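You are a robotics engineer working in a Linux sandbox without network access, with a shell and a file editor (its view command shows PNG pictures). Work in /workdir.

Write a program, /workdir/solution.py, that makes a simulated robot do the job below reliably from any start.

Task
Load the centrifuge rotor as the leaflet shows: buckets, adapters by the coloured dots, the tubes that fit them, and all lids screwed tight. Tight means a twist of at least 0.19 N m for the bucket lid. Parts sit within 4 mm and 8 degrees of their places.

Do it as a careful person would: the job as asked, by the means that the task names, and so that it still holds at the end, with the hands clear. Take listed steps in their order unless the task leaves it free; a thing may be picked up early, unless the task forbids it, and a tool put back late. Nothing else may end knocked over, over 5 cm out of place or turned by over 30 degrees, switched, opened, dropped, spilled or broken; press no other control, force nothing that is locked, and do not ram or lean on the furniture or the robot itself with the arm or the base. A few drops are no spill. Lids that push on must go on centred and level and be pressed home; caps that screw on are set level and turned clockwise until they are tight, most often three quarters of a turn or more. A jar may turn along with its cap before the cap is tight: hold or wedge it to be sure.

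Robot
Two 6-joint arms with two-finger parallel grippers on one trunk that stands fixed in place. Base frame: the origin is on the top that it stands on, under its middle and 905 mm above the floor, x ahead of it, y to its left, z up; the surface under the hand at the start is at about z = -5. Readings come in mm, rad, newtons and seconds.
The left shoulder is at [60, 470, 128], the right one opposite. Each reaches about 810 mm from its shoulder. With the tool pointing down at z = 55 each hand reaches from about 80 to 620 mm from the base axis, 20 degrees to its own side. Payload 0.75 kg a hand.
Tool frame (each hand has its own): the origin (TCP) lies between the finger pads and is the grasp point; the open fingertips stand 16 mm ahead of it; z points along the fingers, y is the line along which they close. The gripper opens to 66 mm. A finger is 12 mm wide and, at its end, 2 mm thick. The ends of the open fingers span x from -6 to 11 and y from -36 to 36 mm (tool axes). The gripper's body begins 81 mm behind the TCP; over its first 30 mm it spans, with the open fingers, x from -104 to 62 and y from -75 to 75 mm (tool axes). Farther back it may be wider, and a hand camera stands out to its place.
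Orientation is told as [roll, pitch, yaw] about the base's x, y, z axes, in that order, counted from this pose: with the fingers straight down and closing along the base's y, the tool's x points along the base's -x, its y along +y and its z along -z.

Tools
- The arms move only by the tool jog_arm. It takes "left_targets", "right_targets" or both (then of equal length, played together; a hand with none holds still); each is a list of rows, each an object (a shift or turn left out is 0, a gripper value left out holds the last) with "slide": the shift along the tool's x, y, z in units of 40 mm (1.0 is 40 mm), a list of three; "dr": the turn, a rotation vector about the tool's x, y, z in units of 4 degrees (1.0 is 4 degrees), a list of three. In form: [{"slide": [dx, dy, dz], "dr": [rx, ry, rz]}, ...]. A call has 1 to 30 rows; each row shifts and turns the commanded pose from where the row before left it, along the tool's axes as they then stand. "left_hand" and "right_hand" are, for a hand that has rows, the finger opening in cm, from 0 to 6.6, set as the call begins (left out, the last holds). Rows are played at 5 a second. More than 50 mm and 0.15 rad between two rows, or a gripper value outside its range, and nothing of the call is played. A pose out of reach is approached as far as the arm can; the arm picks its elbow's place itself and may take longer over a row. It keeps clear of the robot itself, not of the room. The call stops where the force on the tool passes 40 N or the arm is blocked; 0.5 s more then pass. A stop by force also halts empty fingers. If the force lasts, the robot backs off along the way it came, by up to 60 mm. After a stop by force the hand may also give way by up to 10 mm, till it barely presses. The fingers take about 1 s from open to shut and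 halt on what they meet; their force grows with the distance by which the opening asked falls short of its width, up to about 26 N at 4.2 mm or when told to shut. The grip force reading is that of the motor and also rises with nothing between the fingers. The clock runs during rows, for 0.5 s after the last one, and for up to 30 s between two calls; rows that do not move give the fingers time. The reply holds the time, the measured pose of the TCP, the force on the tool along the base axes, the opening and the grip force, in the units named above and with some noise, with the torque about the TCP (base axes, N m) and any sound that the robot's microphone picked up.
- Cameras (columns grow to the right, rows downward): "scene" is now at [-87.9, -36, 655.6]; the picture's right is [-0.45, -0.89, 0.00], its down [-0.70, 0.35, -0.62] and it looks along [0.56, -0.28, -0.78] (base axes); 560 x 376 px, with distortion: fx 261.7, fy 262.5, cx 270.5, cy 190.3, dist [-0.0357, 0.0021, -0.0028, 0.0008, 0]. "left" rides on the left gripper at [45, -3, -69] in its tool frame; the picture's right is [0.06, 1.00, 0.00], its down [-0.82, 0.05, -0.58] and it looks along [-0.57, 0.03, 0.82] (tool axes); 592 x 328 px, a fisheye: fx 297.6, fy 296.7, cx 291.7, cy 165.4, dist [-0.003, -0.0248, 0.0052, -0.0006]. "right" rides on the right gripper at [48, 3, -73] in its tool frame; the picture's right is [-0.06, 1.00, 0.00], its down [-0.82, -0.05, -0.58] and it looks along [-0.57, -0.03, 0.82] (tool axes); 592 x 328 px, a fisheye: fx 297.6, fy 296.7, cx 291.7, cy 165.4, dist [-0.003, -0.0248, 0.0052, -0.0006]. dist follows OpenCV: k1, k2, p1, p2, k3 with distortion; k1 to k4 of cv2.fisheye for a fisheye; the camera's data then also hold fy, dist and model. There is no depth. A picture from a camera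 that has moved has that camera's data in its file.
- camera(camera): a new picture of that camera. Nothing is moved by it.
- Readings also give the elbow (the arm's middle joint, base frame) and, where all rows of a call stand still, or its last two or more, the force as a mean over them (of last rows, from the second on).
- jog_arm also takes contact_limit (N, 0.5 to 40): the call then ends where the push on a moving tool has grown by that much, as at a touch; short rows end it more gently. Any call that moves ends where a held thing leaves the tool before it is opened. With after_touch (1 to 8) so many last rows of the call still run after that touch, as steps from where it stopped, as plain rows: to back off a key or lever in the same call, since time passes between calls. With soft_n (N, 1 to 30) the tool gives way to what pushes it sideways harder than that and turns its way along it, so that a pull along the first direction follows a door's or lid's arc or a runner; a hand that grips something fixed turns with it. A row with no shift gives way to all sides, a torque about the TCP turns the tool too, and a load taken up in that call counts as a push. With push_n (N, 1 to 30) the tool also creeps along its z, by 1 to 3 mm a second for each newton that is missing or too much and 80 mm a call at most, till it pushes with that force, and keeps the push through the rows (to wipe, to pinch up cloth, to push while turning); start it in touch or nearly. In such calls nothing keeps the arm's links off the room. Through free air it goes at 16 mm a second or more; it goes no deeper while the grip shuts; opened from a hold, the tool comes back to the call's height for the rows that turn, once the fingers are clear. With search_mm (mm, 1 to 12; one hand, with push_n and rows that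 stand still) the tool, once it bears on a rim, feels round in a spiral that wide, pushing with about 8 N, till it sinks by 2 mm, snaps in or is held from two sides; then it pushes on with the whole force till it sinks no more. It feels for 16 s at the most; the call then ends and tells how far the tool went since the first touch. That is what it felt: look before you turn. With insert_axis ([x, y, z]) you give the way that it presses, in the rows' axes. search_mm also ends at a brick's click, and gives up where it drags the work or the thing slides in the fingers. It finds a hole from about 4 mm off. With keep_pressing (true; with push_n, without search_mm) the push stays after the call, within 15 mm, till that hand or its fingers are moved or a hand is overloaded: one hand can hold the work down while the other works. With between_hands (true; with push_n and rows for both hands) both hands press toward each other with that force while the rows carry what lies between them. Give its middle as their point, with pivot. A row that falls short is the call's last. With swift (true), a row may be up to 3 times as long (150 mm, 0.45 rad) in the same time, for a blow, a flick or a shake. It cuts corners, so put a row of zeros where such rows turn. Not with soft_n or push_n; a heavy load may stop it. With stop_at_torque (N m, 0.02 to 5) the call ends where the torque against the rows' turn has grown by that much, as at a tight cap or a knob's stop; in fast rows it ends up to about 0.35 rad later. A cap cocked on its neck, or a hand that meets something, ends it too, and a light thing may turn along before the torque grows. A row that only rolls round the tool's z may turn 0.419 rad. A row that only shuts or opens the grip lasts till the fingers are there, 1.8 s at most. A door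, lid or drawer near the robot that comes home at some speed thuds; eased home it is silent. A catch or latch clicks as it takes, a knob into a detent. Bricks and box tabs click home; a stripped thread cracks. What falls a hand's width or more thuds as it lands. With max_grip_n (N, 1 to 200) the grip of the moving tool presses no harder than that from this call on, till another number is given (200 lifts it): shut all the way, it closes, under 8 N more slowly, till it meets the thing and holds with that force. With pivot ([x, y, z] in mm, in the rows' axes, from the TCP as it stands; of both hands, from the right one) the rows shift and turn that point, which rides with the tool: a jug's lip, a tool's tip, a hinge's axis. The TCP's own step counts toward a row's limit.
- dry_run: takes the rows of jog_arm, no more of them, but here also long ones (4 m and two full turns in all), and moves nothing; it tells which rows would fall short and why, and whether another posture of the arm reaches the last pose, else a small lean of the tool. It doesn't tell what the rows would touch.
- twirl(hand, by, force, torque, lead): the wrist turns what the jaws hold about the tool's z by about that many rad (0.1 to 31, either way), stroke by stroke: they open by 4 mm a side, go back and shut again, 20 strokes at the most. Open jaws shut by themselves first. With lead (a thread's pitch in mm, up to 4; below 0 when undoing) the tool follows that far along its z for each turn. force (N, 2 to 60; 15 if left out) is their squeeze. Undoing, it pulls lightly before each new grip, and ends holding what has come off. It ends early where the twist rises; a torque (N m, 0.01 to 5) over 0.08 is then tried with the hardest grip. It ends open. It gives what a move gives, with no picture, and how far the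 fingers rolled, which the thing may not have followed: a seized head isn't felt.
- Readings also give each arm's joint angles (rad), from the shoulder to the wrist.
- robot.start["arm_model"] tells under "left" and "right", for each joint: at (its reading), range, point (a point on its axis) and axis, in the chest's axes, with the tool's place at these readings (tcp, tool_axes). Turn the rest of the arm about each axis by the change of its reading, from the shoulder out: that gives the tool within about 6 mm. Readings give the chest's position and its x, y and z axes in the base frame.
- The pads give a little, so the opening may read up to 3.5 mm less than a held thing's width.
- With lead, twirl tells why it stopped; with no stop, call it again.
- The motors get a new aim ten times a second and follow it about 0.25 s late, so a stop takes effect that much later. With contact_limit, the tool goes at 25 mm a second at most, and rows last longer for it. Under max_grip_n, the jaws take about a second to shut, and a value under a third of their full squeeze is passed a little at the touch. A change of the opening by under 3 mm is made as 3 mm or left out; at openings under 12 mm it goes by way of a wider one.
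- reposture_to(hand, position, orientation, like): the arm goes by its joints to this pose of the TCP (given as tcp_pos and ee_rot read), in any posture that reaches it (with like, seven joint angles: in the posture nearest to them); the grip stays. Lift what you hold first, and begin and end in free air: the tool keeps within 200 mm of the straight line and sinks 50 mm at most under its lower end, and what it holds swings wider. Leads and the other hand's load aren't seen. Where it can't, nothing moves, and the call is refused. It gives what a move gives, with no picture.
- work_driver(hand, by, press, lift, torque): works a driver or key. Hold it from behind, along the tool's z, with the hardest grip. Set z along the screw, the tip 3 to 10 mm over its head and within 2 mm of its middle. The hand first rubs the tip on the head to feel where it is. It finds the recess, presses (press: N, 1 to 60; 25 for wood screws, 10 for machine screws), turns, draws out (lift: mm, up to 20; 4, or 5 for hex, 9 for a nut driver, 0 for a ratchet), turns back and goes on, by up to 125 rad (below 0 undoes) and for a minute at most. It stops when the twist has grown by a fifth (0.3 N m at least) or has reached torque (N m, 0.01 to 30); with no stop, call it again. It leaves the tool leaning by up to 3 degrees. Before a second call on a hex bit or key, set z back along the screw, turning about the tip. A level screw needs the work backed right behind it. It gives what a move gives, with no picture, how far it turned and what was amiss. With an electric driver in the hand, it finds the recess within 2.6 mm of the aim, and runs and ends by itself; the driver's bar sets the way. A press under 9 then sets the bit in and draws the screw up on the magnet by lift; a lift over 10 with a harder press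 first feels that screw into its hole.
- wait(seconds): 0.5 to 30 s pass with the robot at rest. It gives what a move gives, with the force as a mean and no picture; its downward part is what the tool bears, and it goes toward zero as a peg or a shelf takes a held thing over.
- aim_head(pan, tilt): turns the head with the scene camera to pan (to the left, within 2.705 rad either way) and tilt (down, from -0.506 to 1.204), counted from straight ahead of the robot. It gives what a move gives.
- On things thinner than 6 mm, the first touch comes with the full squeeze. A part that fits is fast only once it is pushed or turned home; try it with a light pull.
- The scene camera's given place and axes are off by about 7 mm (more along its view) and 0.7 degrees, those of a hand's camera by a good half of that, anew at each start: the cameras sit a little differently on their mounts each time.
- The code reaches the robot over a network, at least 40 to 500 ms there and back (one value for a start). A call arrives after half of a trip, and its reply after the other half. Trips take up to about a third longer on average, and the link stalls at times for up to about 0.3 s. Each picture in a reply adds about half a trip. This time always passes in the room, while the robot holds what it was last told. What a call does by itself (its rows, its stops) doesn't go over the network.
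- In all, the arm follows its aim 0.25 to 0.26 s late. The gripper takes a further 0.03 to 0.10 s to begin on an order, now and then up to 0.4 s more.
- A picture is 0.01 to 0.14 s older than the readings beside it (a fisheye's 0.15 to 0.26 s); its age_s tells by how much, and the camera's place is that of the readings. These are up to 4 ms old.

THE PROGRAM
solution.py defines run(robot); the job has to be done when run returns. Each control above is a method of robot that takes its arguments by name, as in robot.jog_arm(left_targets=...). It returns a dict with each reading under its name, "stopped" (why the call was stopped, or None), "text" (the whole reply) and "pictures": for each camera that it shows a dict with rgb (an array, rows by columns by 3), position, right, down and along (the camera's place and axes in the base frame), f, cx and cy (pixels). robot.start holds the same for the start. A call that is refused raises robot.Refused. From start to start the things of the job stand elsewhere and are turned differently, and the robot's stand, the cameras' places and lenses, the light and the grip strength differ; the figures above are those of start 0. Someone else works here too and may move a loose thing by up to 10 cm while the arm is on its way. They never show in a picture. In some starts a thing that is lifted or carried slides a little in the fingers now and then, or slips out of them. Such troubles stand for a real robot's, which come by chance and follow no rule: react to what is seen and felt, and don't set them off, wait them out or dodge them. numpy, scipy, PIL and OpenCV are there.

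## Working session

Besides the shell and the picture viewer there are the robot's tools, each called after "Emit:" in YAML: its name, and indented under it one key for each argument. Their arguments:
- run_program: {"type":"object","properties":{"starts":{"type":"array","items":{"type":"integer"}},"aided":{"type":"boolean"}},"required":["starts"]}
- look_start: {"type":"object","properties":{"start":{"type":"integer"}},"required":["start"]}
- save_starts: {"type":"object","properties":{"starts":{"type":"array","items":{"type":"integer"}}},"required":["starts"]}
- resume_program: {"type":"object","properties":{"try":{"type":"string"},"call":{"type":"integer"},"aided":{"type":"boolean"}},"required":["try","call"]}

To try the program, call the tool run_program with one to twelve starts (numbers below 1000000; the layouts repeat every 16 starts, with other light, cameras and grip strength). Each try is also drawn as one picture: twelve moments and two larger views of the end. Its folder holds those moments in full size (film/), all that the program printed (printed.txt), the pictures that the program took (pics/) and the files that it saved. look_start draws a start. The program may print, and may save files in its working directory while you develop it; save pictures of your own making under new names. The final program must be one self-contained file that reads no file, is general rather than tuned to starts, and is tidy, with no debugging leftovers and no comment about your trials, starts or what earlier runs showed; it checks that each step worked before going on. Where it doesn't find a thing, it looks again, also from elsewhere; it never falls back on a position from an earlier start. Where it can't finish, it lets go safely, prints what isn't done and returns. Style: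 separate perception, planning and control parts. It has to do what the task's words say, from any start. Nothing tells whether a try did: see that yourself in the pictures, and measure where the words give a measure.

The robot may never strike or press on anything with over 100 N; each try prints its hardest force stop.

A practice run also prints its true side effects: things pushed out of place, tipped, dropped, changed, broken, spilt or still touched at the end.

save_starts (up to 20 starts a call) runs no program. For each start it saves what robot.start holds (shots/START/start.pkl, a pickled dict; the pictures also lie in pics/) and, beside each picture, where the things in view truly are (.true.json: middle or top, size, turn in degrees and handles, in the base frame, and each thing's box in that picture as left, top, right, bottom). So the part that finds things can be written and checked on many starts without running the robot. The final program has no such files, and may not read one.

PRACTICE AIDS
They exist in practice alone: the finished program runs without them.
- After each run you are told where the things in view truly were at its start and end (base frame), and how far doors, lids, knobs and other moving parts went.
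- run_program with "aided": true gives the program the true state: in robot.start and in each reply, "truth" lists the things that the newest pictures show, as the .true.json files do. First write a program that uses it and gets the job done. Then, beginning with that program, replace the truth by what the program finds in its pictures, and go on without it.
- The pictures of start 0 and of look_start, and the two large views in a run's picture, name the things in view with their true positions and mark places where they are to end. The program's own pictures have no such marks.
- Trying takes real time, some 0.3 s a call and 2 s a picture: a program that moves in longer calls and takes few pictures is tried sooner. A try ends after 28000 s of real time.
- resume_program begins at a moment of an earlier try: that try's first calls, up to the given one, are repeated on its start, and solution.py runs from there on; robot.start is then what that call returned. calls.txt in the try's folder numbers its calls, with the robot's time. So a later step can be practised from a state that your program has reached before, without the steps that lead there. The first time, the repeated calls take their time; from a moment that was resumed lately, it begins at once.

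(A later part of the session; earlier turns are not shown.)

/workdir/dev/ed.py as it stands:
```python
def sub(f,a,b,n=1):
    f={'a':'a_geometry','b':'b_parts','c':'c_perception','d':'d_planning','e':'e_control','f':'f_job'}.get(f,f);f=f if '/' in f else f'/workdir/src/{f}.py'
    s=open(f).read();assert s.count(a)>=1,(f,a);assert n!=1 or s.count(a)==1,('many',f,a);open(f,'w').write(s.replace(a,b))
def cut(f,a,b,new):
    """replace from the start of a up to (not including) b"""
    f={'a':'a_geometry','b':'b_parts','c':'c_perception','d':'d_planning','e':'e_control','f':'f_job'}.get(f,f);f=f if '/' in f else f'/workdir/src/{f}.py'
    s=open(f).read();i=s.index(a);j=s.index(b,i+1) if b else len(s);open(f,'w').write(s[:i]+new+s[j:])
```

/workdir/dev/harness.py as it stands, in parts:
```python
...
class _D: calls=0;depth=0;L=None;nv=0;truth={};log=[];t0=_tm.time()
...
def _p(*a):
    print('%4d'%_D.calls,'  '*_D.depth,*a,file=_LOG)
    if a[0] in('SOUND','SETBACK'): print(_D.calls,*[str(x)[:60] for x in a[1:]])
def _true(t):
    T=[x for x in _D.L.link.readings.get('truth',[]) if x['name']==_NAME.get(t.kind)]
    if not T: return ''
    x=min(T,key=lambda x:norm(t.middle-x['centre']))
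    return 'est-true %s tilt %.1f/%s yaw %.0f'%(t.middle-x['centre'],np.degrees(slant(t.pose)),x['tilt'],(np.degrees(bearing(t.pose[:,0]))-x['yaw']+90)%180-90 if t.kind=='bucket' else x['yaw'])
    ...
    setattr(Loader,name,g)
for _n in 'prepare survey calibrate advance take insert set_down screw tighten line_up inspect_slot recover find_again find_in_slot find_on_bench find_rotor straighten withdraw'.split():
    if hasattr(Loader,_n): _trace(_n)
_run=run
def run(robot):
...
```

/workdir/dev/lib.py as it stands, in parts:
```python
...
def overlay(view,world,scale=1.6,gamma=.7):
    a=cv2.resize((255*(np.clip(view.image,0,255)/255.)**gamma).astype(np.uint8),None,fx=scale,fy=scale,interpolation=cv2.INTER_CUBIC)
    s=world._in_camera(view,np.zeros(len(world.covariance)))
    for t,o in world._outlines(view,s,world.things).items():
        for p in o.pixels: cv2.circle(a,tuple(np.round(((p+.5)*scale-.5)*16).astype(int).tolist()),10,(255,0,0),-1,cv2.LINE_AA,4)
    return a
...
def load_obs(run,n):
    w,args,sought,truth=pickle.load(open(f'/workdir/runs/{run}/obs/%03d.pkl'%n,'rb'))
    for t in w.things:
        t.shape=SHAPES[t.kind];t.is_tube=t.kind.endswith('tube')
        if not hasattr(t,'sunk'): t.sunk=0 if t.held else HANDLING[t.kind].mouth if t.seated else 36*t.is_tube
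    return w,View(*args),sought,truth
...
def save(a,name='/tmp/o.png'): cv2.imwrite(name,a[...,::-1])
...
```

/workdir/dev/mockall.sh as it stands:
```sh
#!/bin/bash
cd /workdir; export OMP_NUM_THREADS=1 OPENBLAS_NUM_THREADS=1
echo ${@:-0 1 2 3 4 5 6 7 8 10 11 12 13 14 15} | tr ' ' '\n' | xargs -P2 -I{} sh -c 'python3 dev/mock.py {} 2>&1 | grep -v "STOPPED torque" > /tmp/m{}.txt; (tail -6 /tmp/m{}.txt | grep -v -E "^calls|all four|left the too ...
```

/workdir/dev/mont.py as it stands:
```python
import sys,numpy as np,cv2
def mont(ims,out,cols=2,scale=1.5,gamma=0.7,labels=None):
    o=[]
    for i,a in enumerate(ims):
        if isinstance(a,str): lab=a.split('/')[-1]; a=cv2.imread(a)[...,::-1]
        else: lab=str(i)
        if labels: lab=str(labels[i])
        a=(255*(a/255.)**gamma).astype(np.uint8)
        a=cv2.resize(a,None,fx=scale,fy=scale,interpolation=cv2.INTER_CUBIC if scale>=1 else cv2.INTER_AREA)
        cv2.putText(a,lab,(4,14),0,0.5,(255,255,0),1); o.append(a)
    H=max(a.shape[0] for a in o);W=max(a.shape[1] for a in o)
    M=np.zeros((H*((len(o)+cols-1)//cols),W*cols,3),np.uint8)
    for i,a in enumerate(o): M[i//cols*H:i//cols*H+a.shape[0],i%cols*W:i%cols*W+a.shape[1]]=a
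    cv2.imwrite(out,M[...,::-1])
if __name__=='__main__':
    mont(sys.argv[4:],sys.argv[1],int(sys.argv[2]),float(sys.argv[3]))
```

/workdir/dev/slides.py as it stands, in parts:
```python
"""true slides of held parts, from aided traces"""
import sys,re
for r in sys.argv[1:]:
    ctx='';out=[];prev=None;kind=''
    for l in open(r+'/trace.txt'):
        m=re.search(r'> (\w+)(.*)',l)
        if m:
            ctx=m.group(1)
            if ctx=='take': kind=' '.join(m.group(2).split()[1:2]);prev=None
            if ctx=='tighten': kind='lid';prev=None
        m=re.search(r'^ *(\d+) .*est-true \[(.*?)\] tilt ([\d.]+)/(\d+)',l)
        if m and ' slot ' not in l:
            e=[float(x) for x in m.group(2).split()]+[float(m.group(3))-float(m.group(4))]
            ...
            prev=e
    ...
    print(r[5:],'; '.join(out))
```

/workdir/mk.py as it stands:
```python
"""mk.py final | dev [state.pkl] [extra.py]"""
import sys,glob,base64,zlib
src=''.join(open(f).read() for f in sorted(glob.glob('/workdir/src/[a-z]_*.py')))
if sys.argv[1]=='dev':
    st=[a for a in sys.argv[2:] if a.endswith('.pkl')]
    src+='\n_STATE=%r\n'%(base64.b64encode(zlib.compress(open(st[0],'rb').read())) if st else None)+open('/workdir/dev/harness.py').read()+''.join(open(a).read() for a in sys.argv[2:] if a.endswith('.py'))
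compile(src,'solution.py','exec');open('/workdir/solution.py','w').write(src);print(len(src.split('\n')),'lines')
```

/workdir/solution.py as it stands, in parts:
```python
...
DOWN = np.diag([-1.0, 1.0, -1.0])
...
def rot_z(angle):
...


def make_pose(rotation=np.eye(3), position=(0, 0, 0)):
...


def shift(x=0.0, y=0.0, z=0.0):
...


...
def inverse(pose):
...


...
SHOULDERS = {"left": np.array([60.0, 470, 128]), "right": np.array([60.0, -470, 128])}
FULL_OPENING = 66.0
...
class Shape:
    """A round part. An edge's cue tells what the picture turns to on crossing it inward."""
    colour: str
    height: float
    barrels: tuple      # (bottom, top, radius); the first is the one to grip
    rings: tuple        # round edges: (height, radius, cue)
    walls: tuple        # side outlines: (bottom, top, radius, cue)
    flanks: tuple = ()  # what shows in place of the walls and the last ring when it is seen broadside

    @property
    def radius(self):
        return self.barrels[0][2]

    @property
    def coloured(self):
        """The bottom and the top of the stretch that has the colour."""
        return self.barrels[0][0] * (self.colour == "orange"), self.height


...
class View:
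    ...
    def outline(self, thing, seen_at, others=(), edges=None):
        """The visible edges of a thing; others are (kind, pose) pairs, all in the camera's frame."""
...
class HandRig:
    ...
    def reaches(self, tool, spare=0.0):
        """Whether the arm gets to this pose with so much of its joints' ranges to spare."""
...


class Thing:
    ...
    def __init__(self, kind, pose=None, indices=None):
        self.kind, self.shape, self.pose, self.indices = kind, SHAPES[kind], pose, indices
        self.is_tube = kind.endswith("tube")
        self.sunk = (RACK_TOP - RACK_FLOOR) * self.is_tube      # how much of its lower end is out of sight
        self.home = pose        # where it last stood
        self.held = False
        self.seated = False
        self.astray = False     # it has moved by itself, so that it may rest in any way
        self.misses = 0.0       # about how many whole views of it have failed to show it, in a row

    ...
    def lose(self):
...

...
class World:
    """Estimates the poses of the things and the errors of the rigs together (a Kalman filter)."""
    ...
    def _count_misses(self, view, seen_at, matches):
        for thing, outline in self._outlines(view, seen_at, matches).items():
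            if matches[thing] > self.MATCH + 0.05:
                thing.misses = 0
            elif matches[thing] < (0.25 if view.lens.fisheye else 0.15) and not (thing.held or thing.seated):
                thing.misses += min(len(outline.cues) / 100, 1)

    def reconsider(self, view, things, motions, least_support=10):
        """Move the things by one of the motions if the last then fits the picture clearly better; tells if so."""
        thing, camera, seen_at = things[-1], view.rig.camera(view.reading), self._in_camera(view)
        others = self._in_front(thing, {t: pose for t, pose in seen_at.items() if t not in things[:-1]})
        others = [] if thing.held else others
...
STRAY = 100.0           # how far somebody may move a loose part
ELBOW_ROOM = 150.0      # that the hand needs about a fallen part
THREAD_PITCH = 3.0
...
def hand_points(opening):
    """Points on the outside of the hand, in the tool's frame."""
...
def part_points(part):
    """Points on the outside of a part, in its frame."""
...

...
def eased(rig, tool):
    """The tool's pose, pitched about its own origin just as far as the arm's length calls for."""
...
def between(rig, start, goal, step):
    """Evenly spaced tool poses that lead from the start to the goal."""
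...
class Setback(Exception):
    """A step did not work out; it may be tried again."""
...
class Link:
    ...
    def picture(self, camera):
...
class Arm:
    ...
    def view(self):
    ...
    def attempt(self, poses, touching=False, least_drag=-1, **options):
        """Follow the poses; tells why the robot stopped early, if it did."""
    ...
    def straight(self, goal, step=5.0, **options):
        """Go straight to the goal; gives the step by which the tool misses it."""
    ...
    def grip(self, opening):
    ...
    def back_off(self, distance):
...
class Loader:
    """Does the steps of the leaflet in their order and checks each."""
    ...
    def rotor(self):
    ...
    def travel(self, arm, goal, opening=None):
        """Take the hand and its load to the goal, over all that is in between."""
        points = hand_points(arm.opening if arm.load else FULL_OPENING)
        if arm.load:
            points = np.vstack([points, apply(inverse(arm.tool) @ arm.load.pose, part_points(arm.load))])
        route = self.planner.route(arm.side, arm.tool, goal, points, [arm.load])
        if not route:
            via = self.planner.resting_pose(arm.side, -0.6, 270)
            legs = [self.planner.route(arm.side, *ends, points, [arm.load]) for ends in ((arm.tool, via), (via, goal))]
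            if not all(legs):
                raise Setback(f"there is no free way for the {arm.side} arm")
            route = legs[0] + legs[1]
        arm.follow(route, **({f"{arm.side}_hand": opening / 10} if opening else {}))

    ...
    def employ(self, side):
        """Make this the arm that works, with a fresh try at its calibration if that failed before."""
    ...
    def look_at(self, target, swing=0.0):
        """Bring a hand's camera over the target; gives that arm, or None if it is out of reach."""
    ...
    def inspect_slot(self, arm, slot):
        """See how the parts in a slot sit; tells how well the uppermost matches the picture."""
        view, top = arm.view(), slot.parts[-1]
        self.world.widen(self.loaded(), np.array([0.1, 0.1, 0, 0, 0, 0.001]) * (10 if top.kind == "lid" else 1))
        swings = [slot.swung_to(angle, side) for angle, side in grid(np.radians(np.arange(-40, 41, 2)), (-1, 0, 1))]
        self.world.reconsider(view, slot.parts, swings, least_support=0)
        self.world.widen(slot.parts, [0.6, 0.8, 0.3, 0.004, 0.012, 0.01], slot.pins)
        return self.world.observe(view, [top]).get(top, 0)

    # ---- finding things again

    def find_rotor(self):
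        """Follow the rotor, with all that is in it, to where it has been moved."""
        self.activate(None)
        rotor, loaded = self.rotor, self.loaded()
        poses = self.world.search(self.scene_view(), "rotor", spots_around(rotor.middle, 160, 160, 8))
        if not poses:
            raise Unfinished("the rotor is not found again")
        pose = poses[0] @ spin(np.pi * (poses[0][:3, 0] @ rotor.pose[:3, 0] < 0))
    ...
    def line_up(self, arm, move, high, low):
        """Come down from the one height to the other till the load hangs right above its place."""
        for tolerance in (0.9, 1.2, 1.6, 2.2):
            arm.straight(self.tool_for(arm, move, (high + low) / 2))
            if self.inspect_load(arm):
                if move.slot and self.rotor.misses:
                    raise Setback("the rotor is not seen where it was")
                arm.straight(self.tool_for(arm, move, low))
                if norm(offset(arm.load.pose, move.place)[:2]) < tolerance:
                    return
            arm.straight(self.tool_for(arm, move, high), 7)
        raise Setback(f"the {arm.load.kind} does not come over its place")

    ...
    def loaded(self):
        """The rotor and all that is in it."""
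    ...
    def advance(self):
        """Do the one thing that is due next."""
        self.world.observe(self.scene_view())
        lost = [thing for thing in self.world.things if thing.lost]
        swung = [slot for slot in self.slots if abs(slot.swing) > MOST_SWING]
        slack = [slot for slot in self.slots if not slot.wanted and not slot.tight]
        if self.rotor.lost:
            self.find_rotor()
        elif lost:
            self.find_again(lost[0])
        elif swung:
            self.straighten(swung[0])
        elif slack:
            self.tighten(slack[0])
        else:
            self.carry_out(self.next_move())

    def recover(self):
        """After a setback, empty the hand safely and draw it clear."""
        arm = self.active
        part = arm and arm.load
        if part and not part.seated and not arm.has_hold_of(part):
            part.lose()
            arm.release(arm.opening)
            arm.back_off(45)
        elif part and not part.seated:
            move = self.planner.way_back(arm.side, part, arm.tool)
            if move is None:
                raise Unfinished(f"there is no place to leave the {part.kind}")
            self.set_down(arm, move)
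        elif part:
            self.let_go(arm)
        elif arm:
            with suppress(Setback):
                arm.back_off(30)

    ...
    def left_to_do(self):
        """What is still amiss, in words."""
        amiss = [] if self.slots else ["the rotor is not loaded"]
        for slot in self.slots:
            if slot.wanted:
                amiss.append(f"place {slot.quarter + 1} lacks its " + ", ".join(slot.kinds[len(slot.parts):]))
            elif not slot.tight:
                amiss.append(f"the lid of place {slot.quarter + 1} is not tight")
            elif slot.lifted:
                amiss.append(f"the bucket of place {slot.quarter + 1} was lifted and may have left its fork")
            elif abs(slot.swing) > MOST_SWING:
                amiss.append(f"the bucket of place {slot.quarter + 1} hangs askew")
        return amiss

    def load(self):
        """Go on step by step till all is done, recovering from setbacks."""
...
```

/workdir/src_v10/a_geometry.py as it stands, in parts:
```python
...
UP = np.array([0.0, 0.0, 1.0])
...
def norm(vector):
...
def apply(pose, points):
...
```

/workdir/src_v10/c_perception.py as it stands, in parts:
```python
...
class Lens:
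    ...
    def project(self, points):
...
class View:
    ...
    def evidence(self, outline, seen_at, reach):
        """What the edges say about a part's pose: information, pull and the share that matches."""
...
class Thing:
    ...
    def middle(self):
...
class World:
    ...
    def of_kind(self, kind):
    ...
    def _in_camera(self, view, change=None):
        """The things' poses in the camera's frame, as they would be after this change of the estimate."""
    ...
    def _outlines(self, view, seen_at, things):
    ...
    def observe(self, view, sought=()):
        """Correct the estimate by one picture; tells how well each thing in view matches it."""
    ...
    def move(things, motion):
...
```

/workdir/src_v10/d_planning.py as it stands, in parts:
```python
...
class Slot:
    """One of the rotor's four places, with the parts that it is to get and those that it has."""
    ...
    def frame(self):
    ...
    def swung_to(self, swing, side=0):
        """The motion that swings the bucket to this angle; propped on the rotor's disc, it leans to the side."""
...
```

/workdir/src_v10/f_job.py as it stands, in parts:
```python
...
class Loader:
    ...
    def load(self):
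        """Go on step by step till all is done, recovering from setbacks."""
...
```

```bash
cd /workdir && python3 dev/slides.py runs/016_* runs/017_* runs/019_* runs/024_* | cut -c1-260; echo; grep -h "NOTE" runs/03[12]_*/trace.txt runs/02[36]_*/trace.txt | wc -l; cat dev/t_swung.py | head -30; cat dev/mock.py | cut -c1-220
```

```text
016_start0 
016_start1 280 DROP take blue; 280 take blue d(-1 -0 24) t0
016_start10 
016_start11 
016_start13 
016_start2 
016_start4 320 take wide d(-1 1 15) t0
016_start5 191 line bucket d(3 1 -2) t-6; 229 line bucket d(-0 -0 -1) t-10
016_start6 
016_start8 225 inse bucket d(1 0 7) t-1
017_start21 424 scre lid d(1 0 -8) t-1
017_start25 
017_start26 
017_start28 
017_start30 
017_start31 
017_start33 
017_start35 127 DROP take bucket; 127 take bucket d(-0 1 26) t0
017_start36 
017_start38 341 take wide d(1 0 13) t-1
017_start39 
017_start40 152 line bucket d(-1 4 -1) t-6
019_start48 
019_start49 93 line bucket d(1 -4 -2) t-8; 492 take lid d(0 1 15) t0
019_start50 
019_start51 
019_start52 
019_start53 252 DROP take yellow; 252 take yellow d(-1 -0 26) t0
019_start54 
019_start55 
019_start56 
019_start58 103 line bucket d(-2 -0 -3) t-6; 231 DROP insert bucket; 231 inse bucket d(0 -3 85) t-0; 416 inse wide d(6 0 4) t-2; 487 DROP take lid; 487 take lid d(2 -2 26) t0; 609 DROP take lid; 609 take lid d(-2 -12 26) t0
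019_start60 
019_start62 
024_start101 
024_start102 
024_start104 70 line bucket d(-2 2 0) t-6
024_start117 500 set_ lid d(2 -1 1) t-5
024_start67 135 line bucket d(0 1 -10) t-7; 139 line bucket d(0 0 -1) t-6; 152 line bucket d(-1 1 -2) t-5
024_start68 
024_start71 81 line bucket d(-2 3 -0) t-5
024_start76 
024_start85 124 line bucket d(-1 -1 -0) t-15; 126 line bucket d(2 -1 -1) t-6; 453 scre lid d(-7 0 0) t-0
024_start86 
024_start88 
024_start90 154 DROP insert bucket; 154 inse bucket d(1 75 68) t1

110
exec(open('/workdir/dev/lib.py').read())
def slot_of(w,lid):
    rotor=w.things[0];s=min((Slot(rotor,q) for q in range(4)),key=lambda s:norm(s.frame[:2,3]-lid.middle[:2]))
    s.parts=[min(w.of_kind(k),key=lambda t:norm(t.middle[:2]-s.frame[:2,3])) for k in s.kinds[:s.kinds.index(lid.kind)+1]];return s
rows=[]
for a in sys.argv[1:]:
    r,n=a.split(':');w,v,sought,T=load_obs(r,int(n));s=slot_of(w,sought[0])
    L=Loader.__new__(Loader);L.world=w;L.slots=[s]
    class A: view=lambda self:v
    m=L.inspect_slot(A(),s);print(a,'match %.2f swing %.1f'%(m,np.degrees(s.swing)),offset(s.pins,s.frame)[:3],'lid',sought[0].middle);rows.append(overlay(v,w,1.0))
rows+=[0*rows[0]]*(-len(rows)%2);save(np.vstack([np.hstack(rows[i:i+2]) for i in range(0,len(rows),2)]))
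"""mock.py START... : kinematic stand-in for the robot, with perfect perception; runs solution.py (dev build)"""
import sys,os,pickle,json,glob,time
import numpy as np
def one(tag):
    start,*events=tag.split('_');start=int(start)
    d=f'/tmp/mock{tag}';os.system('rm -rf '+d);os.makedirs(d,exist_ok=True);os.chdir(d)
    import types;M=types.ModuleType('solm');sys.modules['solm']=M;G=M.__dict__
    exec(compile(open('/workdir/solution.py').read(),'solution.py','exec'),G);globals().update({k:v for k,v in G.items() if not k.startswith('__')})
    st=pickle.load(open(f'/workdir/shots/{start}/start.pkl','rb'));rng=np.random.default_rng(start)
    cache=f'/tmp/mocktruth{start}.pkl'
    if not os.path.exists(cache):
        T=json.load(open(glob.glob(f'/workdir/shots/{start}/pics/*scene*.true.json')[0]));T=T if isinstance(T,list) else T['things']
        b=[t for t in T if t['name']=='rotor bucket'];yaw=np.radians(b[0]['yaw']);yaw=(yaw+np.pi/4)%(np.pi/2)-np.pi/4
        LAY=[('bucket',0,170),('bucket',90,170),('bucket',0,270),('bucket',90,270),('lid',-90,170),('lid',-90,265),('lid',-45,360),('lid',45,360),('blue adapter',-61,-165),('yellow adapter',29,-165),('blue adapter',29,-2
        P=np.array([t['centre'][:2] for t in T if t['name'] in('rotor bucket','bucket lid','tube adapter')]);L=np.array([(rot_z(yaw)@[u,v,0])[:2] for _,u,v in LAY])
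        c=min((P[0]-l for l in L),key=lambda c:norm(P[:,None]-(L+c)).min(1).sum())
        pickle.dump([('rotor',make_pose(rot_z(yaw+np.pi/4),(*c,0)))]+[(k,make_pose(rot_z(yaw),(*(c+l),4*k.endswith('tube')))) for (k,_,_),l in zip(LAY,L)],open(cache,'wb'))
    class B: pass
    bodies=[]
    for k,p in pickle.load(open(cache,'rb')): b=B();b.kind,b.pose,b.turn=k,p,0;bodies.append(b)
    rotor=bodies[0]
    def floor(b,pose):
        if slant(pose)>0.5: return -1e9
        z=4*b.kind.endswith('tube')
        if norm(pose[:2,3]-rotor.pose[:2,3])<90: z={'bucket':12,'lid':85.5-3*b.turn/2/np.pi}.get(b.kind,16 if 'adapter' in b.kind else 22)
        return z
    class R:
        class Refused(Exception): pass
        def __init__(s):
            s.start=st;s.r={k:v for k,v in st.items() if k not in('pictures','truth')};s.q={};s.C={};s.held={};s.t=0;s.n=0
            for h in SHOULDERS:
                s.q[h]=backward(shift(*-SHOULDERS[h])@make_pose(Rotation.from_euler('xyz',st[h+'_ee_rot']).as_matrix()@DOWN,st[h+'_tcp_pos']));s.C[h]=forward(command_for(s.q[h],0));s.held[h]=None
        def tool(s,h): return shift(*SHOULDERS[h])@forward(s.q[h])
        def reply(s,stopped=None):
            s.n+=1
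            for h in SHOULDERS:
                if events and s.held[h] and s.held[h][0].kind.startswith(events[0][:2]) and s.held[h][0].pose[2,3]>70:
                    b=s.held[h][0];s.held[h]=None;s.r[h+'_grip_width']=0;stopped='stopped in row 1: the held thing left the tool';e=events.pop(0);rg=np.random.default_rng(int(e[3:] or 0))
                    while 1:
                        p=b.pose[:2,3]+rg.normal(size=2)*70
                        if 130<p[0]<rotor.pose[0,3]+130 and all(norm(p-o.pose[:2,3])>SHAPES[o.kind].radius+SHAPES[b.kind].height/2+5+20*o.kind.endswith('tube') for o in bodies if o is not b): break
                    b.pose=rested(b.kind,shift(*p)@spin(rg.uniform(0,7))@{'s':np.eye(4),'u':make_pose(DOWN),'l':LYING}[e[2]]@shift(z=-SHAPES[b.kind].height/2))
            for h in SHOULDERS:
                T=s.tool(h);s.r[h+'_tcp_pos']=T[:3,3].round(1);s.r[h+'_ee_rot']=Rotation.from_matrix(T[:3,:3]@DOWN).as_euler('xyz').round(3)
            s.r.update(time=s.t,stopped=stopped,text='');return dict(s.r)
        def camera(s,camera): s.n+=1;return dict(pictures={camera:st['pictures'][camera]},text='',stopped=None)
        def aim_head(s,pan,tilt): return s.reply()
        def wait(s,seconds): return s.reply()
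        def jog_arm(s,**k):
            h='left' if 'left_targets' in k else 'right';rows=k[h+'_targets'];assert 1<=len(rows)<=30;json.dumps(k);s.t+=.7+.2*len(rows);stop=None
            if h+'_hand' in k:
                w=k[h+'_hand']*10;assert 0<=w<=66.01;b=s.held[h] and s.held[h][0]
                if b and w>2*SHAPES[b.kind].radius:
                    s.held[h]=None
                    b.pose=make_pose(rot_z(bearing(b.pose[:,0])),(*b.pose[:2,3],floor(b,b.pose))) if slant(b.pose)<.5 else rested(b.kind,b.pose)
                elif not b:
                    for b in bodies[1:]:
                        p=apply(inverse(b.pose)@s.tool(h),[2,0,9])
                        if w<2*SHAPES[b.kind].radius and norm(p[:2])<9 and 0<p[2]<SHAPES[b.kind].height and (not s.held[h] or 2*SHAPES[b.kind].radius>2*SHAPES[s.held[h][0].kind].radius): s.held[h]=(b,inverse(s.tool(h))@b
                s.r[h+'_grip_width']=2*SHAPES[s.held[h][0].kind].radius if s.held[h] else w
            tq=0
            for r in rows:
                step=np.r_[np.array(r.get('slide',[0,0,0]))*40,np.radians(np.array(r.get('dr',[0,0,0]))*4)]
                if norm(step[:3])>50 or norm(step[3:])>.15: raise s.Refused('row too long')
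                s.C[h]=s.C[h]@nudged(np.eye(4),step);sag,band=joint_give(s.q[h]);c=backward(s.C[h])+sag
                s.q[h]=np.clip(s.q[h],c-band*1.05,c+band*1.05)
                if s.held[h]:
                    b,rel=s.held[h];p=s.tool(h)@rel
                    if b.kind=='lid' and floor(b,p)>50 and p[2,3]<floor(b,p)+1.5: b.turn=min(b.turn-offset(p,b.pose)[5],9.45)
                    if p[2,3]<floor(b,p): s.q[h]=backward(shift(z=floor(b,p)-p[2,3])@forward(s.q[h]));p=s.tool(h)@rel
                    b.pose=p;tq0=s.r[h+'_wrist_torque'][2];tq=max(b.turn-8.85,0)*.8+.04
                    if tq-tq0>k.get('stop_at_torque',9): stop='torque';s.C[h]=forward(s.q[h]);break
            s.r[h+'_wrist_torque']=[0,0,tq];return s.reply(stop)
    robot=R()
    def vinit(self,picture,rig,reading,opening=None): self.rig,self.reading=rig,reading
    def observe(self,view,sought=()):
        out={}
        for t in self.things:
            if t.lost: continue
            b=min((b for b in bodies if b.kind==t.kind),key=lambda b:norm(b.pose[:3,3]-t.pose[:3,3]));ok=norm(b.pose[:3,3]-t.pose[:3,3])<20 and slant(b.pose,t.pose)<.4
            out[t]=.9 if ok else .05
            if ok: t.misses=0;t.pose=b.pose if t.kind in('rotor',) or (t.kind=='bucket' and t.pose[:3,0]@b.pose[:3,0]>0) else b.pose@spin(np.pi if t.kind=='bucket' else bearing((inverse(b.pose)@t.pose)[:,0]))
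            elif not(t.held or t.seated): t.misses+=.7
        return out
    def search(self,view,kind,spots,ways=0): return [b.pose for b in bodies if b.kind==kind and norm(spots-b.pose[:2,3]).min()<30 and not any(t.kind==kind and not t.lost and norm(t.pose[:3,3]-b.pose[:3,3])<15 for t in se
    View.__init__=vinit;World.observe=observe;World.search=search;View.blank=World.aim_pins=World.reconsider=lambda *a,**k:None
    class NP: dump=staticmethod(lambda o,f:'state' in f.name and pickle.dump(o,f))
    G['_pk']=NP
    t0=time.time();G['run'](robot)
    print('start',tag,'robot s %.0f'%robot.t,'cpu %.0f'%(time.time()-t0),'in rotor',sum(norm(b.pose[:2,3]-rotor.pose[:2,3])<90 for b in bodies[1:]),'turns',[round(float(b.turn),2) for b in bodies if b.kind=='lid'])
if __name__=='__main__':
    for s in sys.argv[1:]: one(s)
```

```bash
cd /workdir && cat > dev/t_seated.py <<'E'
"""matches of seated parts, as they are and with the estimate swung"""
exec(open('/workdir/dev/lib.py').read())
import copy as cp
def slots_of(w):
    S=[Slot(w.things[0],q) for q in range(4)]
    for s in S:
        for k in s.kinds:
            c=[t for t in w.of_kind(k) if t.seated and norm(t.middle[:2]-s.frame[:2,3])<40]
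            if not c: break
            s.parts.append(c[0])
    return S
if __name__=='__main__':
  out=[]
  for r in sys.argv[2:]:
    r=r.split('/')[-1]
    for f in sorted(glob.glob(f'/workdir/runs/{r}/obs/*.pkl'))[30:]:
        n=int(f[-7:-4]);w,v,sought,T=load_obs(r,n)
        if v.lens.fisheye and n%2: continue
        w.observe(v,sought)
        for s in slots_of(w):
            if not s.parts or any(t.held or t.lost for t in s.parts): continue
            P=[t.pose for t in s.parts]
            for a in (0,-30,-12,12,30):
                if a: w.move(s.parts,s.swung_to(np.radians(a)))
                seen=w._in_camera(v)
                for t,o in w._outlines(v,seen,s.parts).items():
                    out.append((r,n,v.lens.fisheye,s.quarter,len(s.parts),s.parts.index(t),a,v.evidence(o,seen[t],2)[2],len(o.cues),norm(seen[t][:3,3])))
                for t,p in zip(s.parts,P): t.pose=p
  pickle.dump(out,open(sys.argv[1],'wb'))
E
export OMP_NUM_THREADS=1 OPENBLAS_NUM_THREADS=1
(timeout 570 python3 dev/t_seated.py /tmp/s1.pkl runs/031_* & timeout 570 python3 dev/t_seated.py /tmp/s2.pkl runs/032_*; wait); ls -la /tmp/s?.pkl
```

```text
-rw-r--r-- 1 agent agent 893758 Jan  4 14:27 /tmp/s1.pkl
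-rw-r--r-- 1 agent agent 803954 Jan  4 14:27 /tmp/s2.pkl
```

```bash
cd /workdir && python3 - <<'E'
import pickle,numpy as np
np.set_printoptions(precision=2,suppress=True,linewidth=200)
O=pickle.load(open('/tmp/s1.pkl','rb'))+pickle.load(open('/tmp/s2.pkl','rb'))
A=np.array([o[1:] for o in O],float) # n fish q len idx a match count dist
for fish in (0,1):
  for ln in (1,2,3,4):
    for idx in range(ln):
      if idx<ln-2 and idx: continue
      k=(A[:,1]==fish)&(A[:,3]==ln)&(A[:,4]==idx)&(A[:,7]>=35)
      g=A[k&(A[:,5]==0)]
      if len(g)<5: continue
      print('hand ' if fish else 'scene',ln,idx,len(g),'ok',np.percentile(g[:,6],[0,1,5,50]),*['%d: %s'%(a,np.percentile(A[k&(abs(A[:,5])==a),6],[50,80,95])) for a in (12,30) if (k&(abs(A[:,5])==a)).any()])
E
```

```text
scene 1 0 463 ok [0.   0.03 0.13 0.87] 12: [0.31 0.44 0.55] 30: [0.1  0.17 0.27]
scene 2 1 372 ok [0.   0.01 0.17 0.82] 12: [0.13 0.21 0.3 ] 30: [0.03 0.08 0.12]
scene 3 1 184 ok [0.  0.  0.  0.6] 12: [0.07 0.13 0.19] 30: [0.01 0.05 0.14]
scene 3 2 612 ok [0.   0.   0.05 0.64] 12: [0.01 0.06 0.15] 30: [0.   0.   0.02]
scene 4 3 465 ok [0.07 0.12 0.21 0.49] 12: [0.14 0.21 0.29] 30: [0.08 0.14 0.21]
hand  1 0 278 ok [0.66 0.68 0.73 0.89] 12: [0.1  0.2  0.33] 30: [0.05 0.1  0.17]
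hand  2 1 264 ok [0.6  0.69 0.84 0.97] 12: [0.06 0.15 0.23] 30: [0.02 0.06 0.14]
hand  3 1 76 ok [0.13 0.18 0.28 0.63] 12: [0.03 0.08 0.2 ] 30: [0.   0.04 0.16]
hand  3 2 236 ok [0.52 0.6  0.7  0.91] 12: [0.   0.03 0.09] 30: [0.   0.   0.03]
hand  4 3 358 ok [0.33 0.36 0.41 0.55] 12: [0.12 0.19 0.27] 30: [0.06 0.1  0.15]
```

```bash
cd /workdir && python3 - <<'E'
import pickle,numpy as np,collections
np.set_printoptions(precision=2,suppress=True,linewidth=200)
O=pickle.load(open('/tmp/s1.pkl','rb'))+pickle.load(open('/tmp/s2.pkl','rb'))
bad=[o for o in O if not o[2] and o[6]==0 and o[5]==o[4]-1 and o[7]<.15]
print(len(bad),collections.Counter(o[0] for o in bad))
print([(o[0],o[1],o[3],o[4],round(o[7],2),o[8]) for o in bad[::8]])
for lo,hi in ((20,35),(35,50),(50,70),(70,200)):
  for fish in (False,True):
    g=np.array([o[7] for o in O if o[2]==fish and o[6]==0 and o[5]==o[4]-1 and lo<=o[8]<hi]);print(fish,lo,hi,len(g),(g<(.25 if fish else .15)).mean().round(3))
E
```

```text
117 Counter({'031_start150': 13, '032_start230': 12, '032_start246': 12, '032_start234': 10, '031_start154': 8, '032_start226': 7, '031_start213': 6, '031_start168': 5, '032_start239': 5, '031_start152': 4, '031_start155': 4, '032_start227': 4, '032_start229': 4, '031_start144': 3, '031_start147': 3, '031_start148': 3, '031_start151': 3, '031_start184': 3, '032_start232': 2, '032_start236': 2, '032_start237': 2, '031_start158': 1, '032_start225': 1})
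[('031_start144', 114, 0, 3, np.float64(0.12), 53), ('031_start148', 166, 0, 4, np.float64(0.13), 115), ('031_start150', 142, 2, 3, np.float64(0.0), 52), ('031_start151', 105, 1, 3, np.float64(0.06), 50), ('031_start154', 112, 1, 3, np.float64(0.0), 51), ('031_start155', 106, 1, 3, np.float64(0.0), 50), ('031_start184', 152, 2, 3, np.float64(0.14), 51), ('032_start225', 130, 1, 3, np.float64(0.04), 50), ('032_start227', 100, 0, 2, np.float64(0.01), 77), ('032_start230', 69, 0, 1, np.float64(0.12), 56), ('032_start230', 133, 0, 3, np.float64(0.02), 54), ('032_start234', 76, 1, 1, np.float64(0.03), 56), ('032_start236', 137, 0, 3, np.float64(0.07), 54), ('032_start239', 148, 0, 3, np.float64(0.0), 54), ('032_start246', 138, 0, 3, np.float64(0.01), 54)]
False 20 35 0 nan
True 20 35 423 0.0
False 35 50 13 0.0
True 35 50 265 0.0
False 50 70 1062 0.085
True 50 70 518 0.0
False 70 200 837 0.032
True 70 200 353 0.0<stdin>:9: RuntimeWarning: Mean of empty slice.
numpy/_core/_methods.py:144: RuntimeWarning: invalid value encountered in scalar divide
  ret = ret.dtype.type(ret / rcount)
```

```bash
cd /workdir && python3 - <<'E'
exec(open('/workdir/dev/lib.py').read())
rows=[]
for r,n in [('031_start144', 114), ('031_start148', 166), ('031_start150', 142), ('031_start151', 105), ('031_start154', 112), ('032_start227', 100), ('032_start230', 69), ('032_start246', 138)]:
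    w,v,sought,T=load_obs(r,n);w.observe(v)
    u,vv=v.lens.project(apply(w._in_camera(v)[w.things[0]],UP*60)).astype(int)
    a=overlay(v,w,3);rows.append(a[3*vv-150:3*vv+130,3*u-150:3*u+150])
save(np.vstack([np.hstack(rows[:4]),np.hstack(rows[4:])]))
E
```

```text
(no output)
```

View /tmp/o.png

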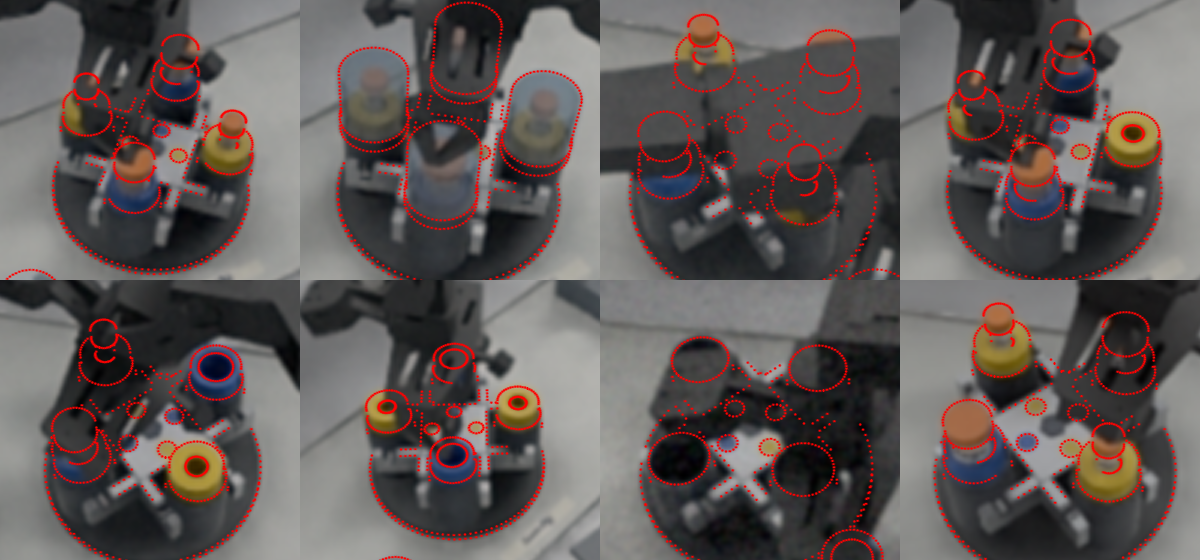

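```bash
cd /workdir && cp solution.py final_v10.py && diff -r src src_v10 && python3 - <<'E'
exec(open('dev/ed.py').read())
sub('c','''        self.misses = 0.0 ''','''        self.doubted = False    # it is in the rotor, but may have been knocked since it was seen there
        self.misses = 0.0 ''')
sub('c','''                thing.misses = 0
            elif matches[thing] < (0.25 if view.lens.fisheye else 0.15) and not (thing.held or thing.seated):
                thing.misses += min(len(outline.cues) / 100, 1)
''','''                thing.misses = 0
                thing.doubted &= not view.lens.fisheye
            elif matches[thing] < (0.25 if view.lens.fisheye else 0.15) and not thing.held:
                if thing.seated:
                    thing.doubted = True
                else:
                    thing.misses += min(len(outline.cues) / 100, 1)
''')
sub('d','''ELBOW_ROOM =''','''SLIDE = 16.0            # how far a part may slide down in the fingers on its way
ELBOW_ROOM =''')
sub('d','''    @property
    def frame(self):''','''    @property
    def doubted(self):
        return bool(self.parts) and self.parts[-1].doubted

    @property
    def frame(self):''')
cut('f','        points = hand_points(arm.opening if arm.load','        if not route:','''        points, route = hand_points(arm.opening if arm.load else FULL_OPENING), None
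        if arm.load:
            carried, slid = (apply(inverse(arm.tool) @ shift(z=-slide) @ arm.load.pose, part_points(arm.load))
                             for slide in (0, SLIDE))
            points = np.vstack([points, carried])
            route = self.planner.route(arm.side, arm.tool, goal, np.vstack([points, slid]), [arm.load])
        route = route or self.planner.route(arm.side, arm.tool, goal, points, [arm.load])
''')
sub('f','''    # ---- finding things again
''','''    def check(self, slot):
        """Look at a slot that may have been knocked, from several sides if need be."""
        part = slot.parts[-1]
        for swing in (0.0, 1.2, -1.2):
            arm = self.look_at(apply(slot.frame, UP * 100), swing)
            if arm and self.inspect_slot(arm, slot) > (World.MATCH if part.kind == "lid" else 0.5):
                break
            if self.rotor.misses:
                raise Setback("the rotor is not seen where it was")
        else:
            part.lose()
        part.doubted = False

    # ---- finding things again
''')
sub('f','''                if move.slot and self.rotor.misses:
                    raise Setback("the rotor is not seen where it was")
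''','''                if move.slot and (self.rotor.misses or move.slot.doubted):
                    raise Setback(f"the place for the {arm.load.kind} is not seen as it was")
''')
sub('f','''        swung = [slot''','''        doubted = [slot for slot in self.slots if slot.doubted]
        swung = [slot''')
sub('f','''        elif swung:
''','''        elif doubted:
            self.check(doubted[0])
        elif swung:
''')
sub('f','''        """After a setback, empty the hand safely and draw it clear."""
''','''        """After a setback, doubt what is in the rotor, empty the hand safely and draw it clear."""
        for thing in self.loaded()[1:]:
            thing.doubted = True
''')
sub('f','''                amiss.append(f"the bucket of place {slot.quarter + 1} hangs askew")
''','''                amiss.append(f"the bucket of place {slot.quarter + 1} hangs askew")
            elif slot.doubted or slot.parts[-1].lost:
                amiss.append(f"the lid of place {slot.quarter + 1} is not seen where it was left")
''')
E
cat > dev/x_knock.py <<'E'

# practice only: knock a bucket with the shut fingers, without telling the estimate
_run1=run
def run(robot):
    key=np.r_[robot.start['left_tcp_pos'],robot.start['right_tcp_pos'],robot.start['pictures']['scene']['position']]
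    _D.rg=np.random.default_rng(int(abs(key*10).sum()));_D.ev=sorted(_D.rg.choice([[3,4],[6,8],[10,12],[13,14]][k]) for k in _D.rg.choice(4,2,replace=False,p=[.15,.2,.45,.2]));_run1(robot)
_nm=Loader.next_move
def _knock(self):
    top=max(len(s.parts) for s in self.slots)
    if top==4 and _D.rg.random()<.5: top=3
    for k in _D.rg.permutation(4):
        s=self.slots[k]
        if len(s.parts)!=top: continue
        t=s.parts[-1];way=_D.rg.choice([-1,-1,1]);ang=_D.rg.uniform(.25,.6);r=t.shape.radius;h=t.top[2]-57.7
        z=t.top[2]-6;d=min((z-57.7)*np.tan(ang),50)
        for side in sorted(self.arms,key=lambda x:norm(SHOULDERS[x]-t.top)):
            arm=self.arms[side]
            for hd in (np.pi/2,-np.pi/2):
                P=[eased(arm.rig,s.frame@make_pose(rot_z(hd)@DOWN,(x,0,z+16))@shift(x=-3)) for x in (-way*(r+12),-way*(r+3-d))]
                if all(arm.rig.reaches(p,.1) for p in P):
                    self.employ(side);self.travel(arm,eased(arm.rig,shift(z=30)@P[0]),1);arm.straight(P[0])
                    st=arm.attempt(between(arm.rig,arm.tool,P[1],12));arm.back_off(45);arm.grip(66);self.link.picture(side)
                    _p('SOUND','KNOCK',s.quarter,t.kind,way,round(np.degrees(ang)),'stop' if st else '',_true(t),_true(s.parts[0]));return
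def _n(self):
    if _D.ev and len(self.loaded())-1>=_D.ev[0]: _D.ev.pop(0);_knock(self)
    return _nm(self)
Loader.next_move=_n
E
sed -i "s/find_rotor straighten withdraw/find_rotor straighten check reseat withdraw/" dev/harness.py
echo "Thing.doubted=False" >> dev/lib.py; sed -i "s/^_run=run$/Thing.doubted=False\n_run=run/" dev/harness.py
sed -i 's/if ok: t.misses=0;t.pose/if ok: t.doubted=False;t.misses=0;t.pose/' dev/mock.py
python3 mk.py dev dev/x_knock.py && bash dev/mockall.sh 0 5 10 14_lis 2>&1 | cut -c1-300
```

```text
2337 lines
122 KNOCK 1 bucket -1 25   
275 KNOCK 2 wide tube -1 34   
start 0 robot s 935 cpu 22 in rotor 16 turns [9.27, 9.27, 9.27, 9.27]
r:bu0>2 r:bu0>0 r:bu0>1 r:bu10>3 r:bl0>0 r:bl0>2 r:ye0>3 r:ye0>1 r:wi0>0 r:wi0>2 r:sl0>3 r:sl0>1 r:li0>3 r:li0>0 r:li10>1 l:li0>T1 r:li0>2 
190 KNOCK 0 blue adapter -1 16   
326 KNOCK 0 wide tube -1 25   
start 10 robot s 989 cpu 14 in rotor 16 turns [9.27, 9.27, 9.27, 9.27]
l:bu5>3 l:bu0>2 l:bu0>0 l:bu0>1 r:ye15>1 l:bl15>0 r:ye0>3 r:bl0>2 r:wi25>0 r:sl25>1 r:sl10>3 r:wi0>2 l:li10>3 l:li0>2 l:li0>0 l:li0>1 
164 KNOCK 0 bucket 1 22   
363 KNOCK 1 slim tube -1 20   
start 5 robot s 1156 cpu 47 in rotor 16 turns [9.27, 9.27, 9.27, 9.27]
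r:bu25>T1 r:bu10>0 l:bu0>T1 r:bu20>3 l:bu25>2 l:bu0>1 r:bl15>0 r:bl0>2 r:ye0>1 r:ye0>3 r:wi20>0 r:sl10>1 r:sl5>3 r:wi0>2 r:li15>0 l:li0>T1 l:li5>1 r:li0>2 l:li10>T1 r:li10>3 
227 KNOCK 3 yellow adapter -1 15   
275 KNOCK 2 wide tube -1 33   
start 14_lis robot s 1030 cpu 27 in rotor 16 turns [9.27, 9.27, 9.27, 9.27]
r:bu0>2 r:bu0>1 r:bu0>0 r:bu15>3 r:ye0>1 r:bl0>2 r:bl0>0 r:ye0>3 r:wi0>2 r:wi0>0 r:sl0>1 r:sl0>3 r:li0>3 r:li0>3 r:li0>0 l:li0>T1 r:li0>2 l:li0>T1 r:li0>1 
```

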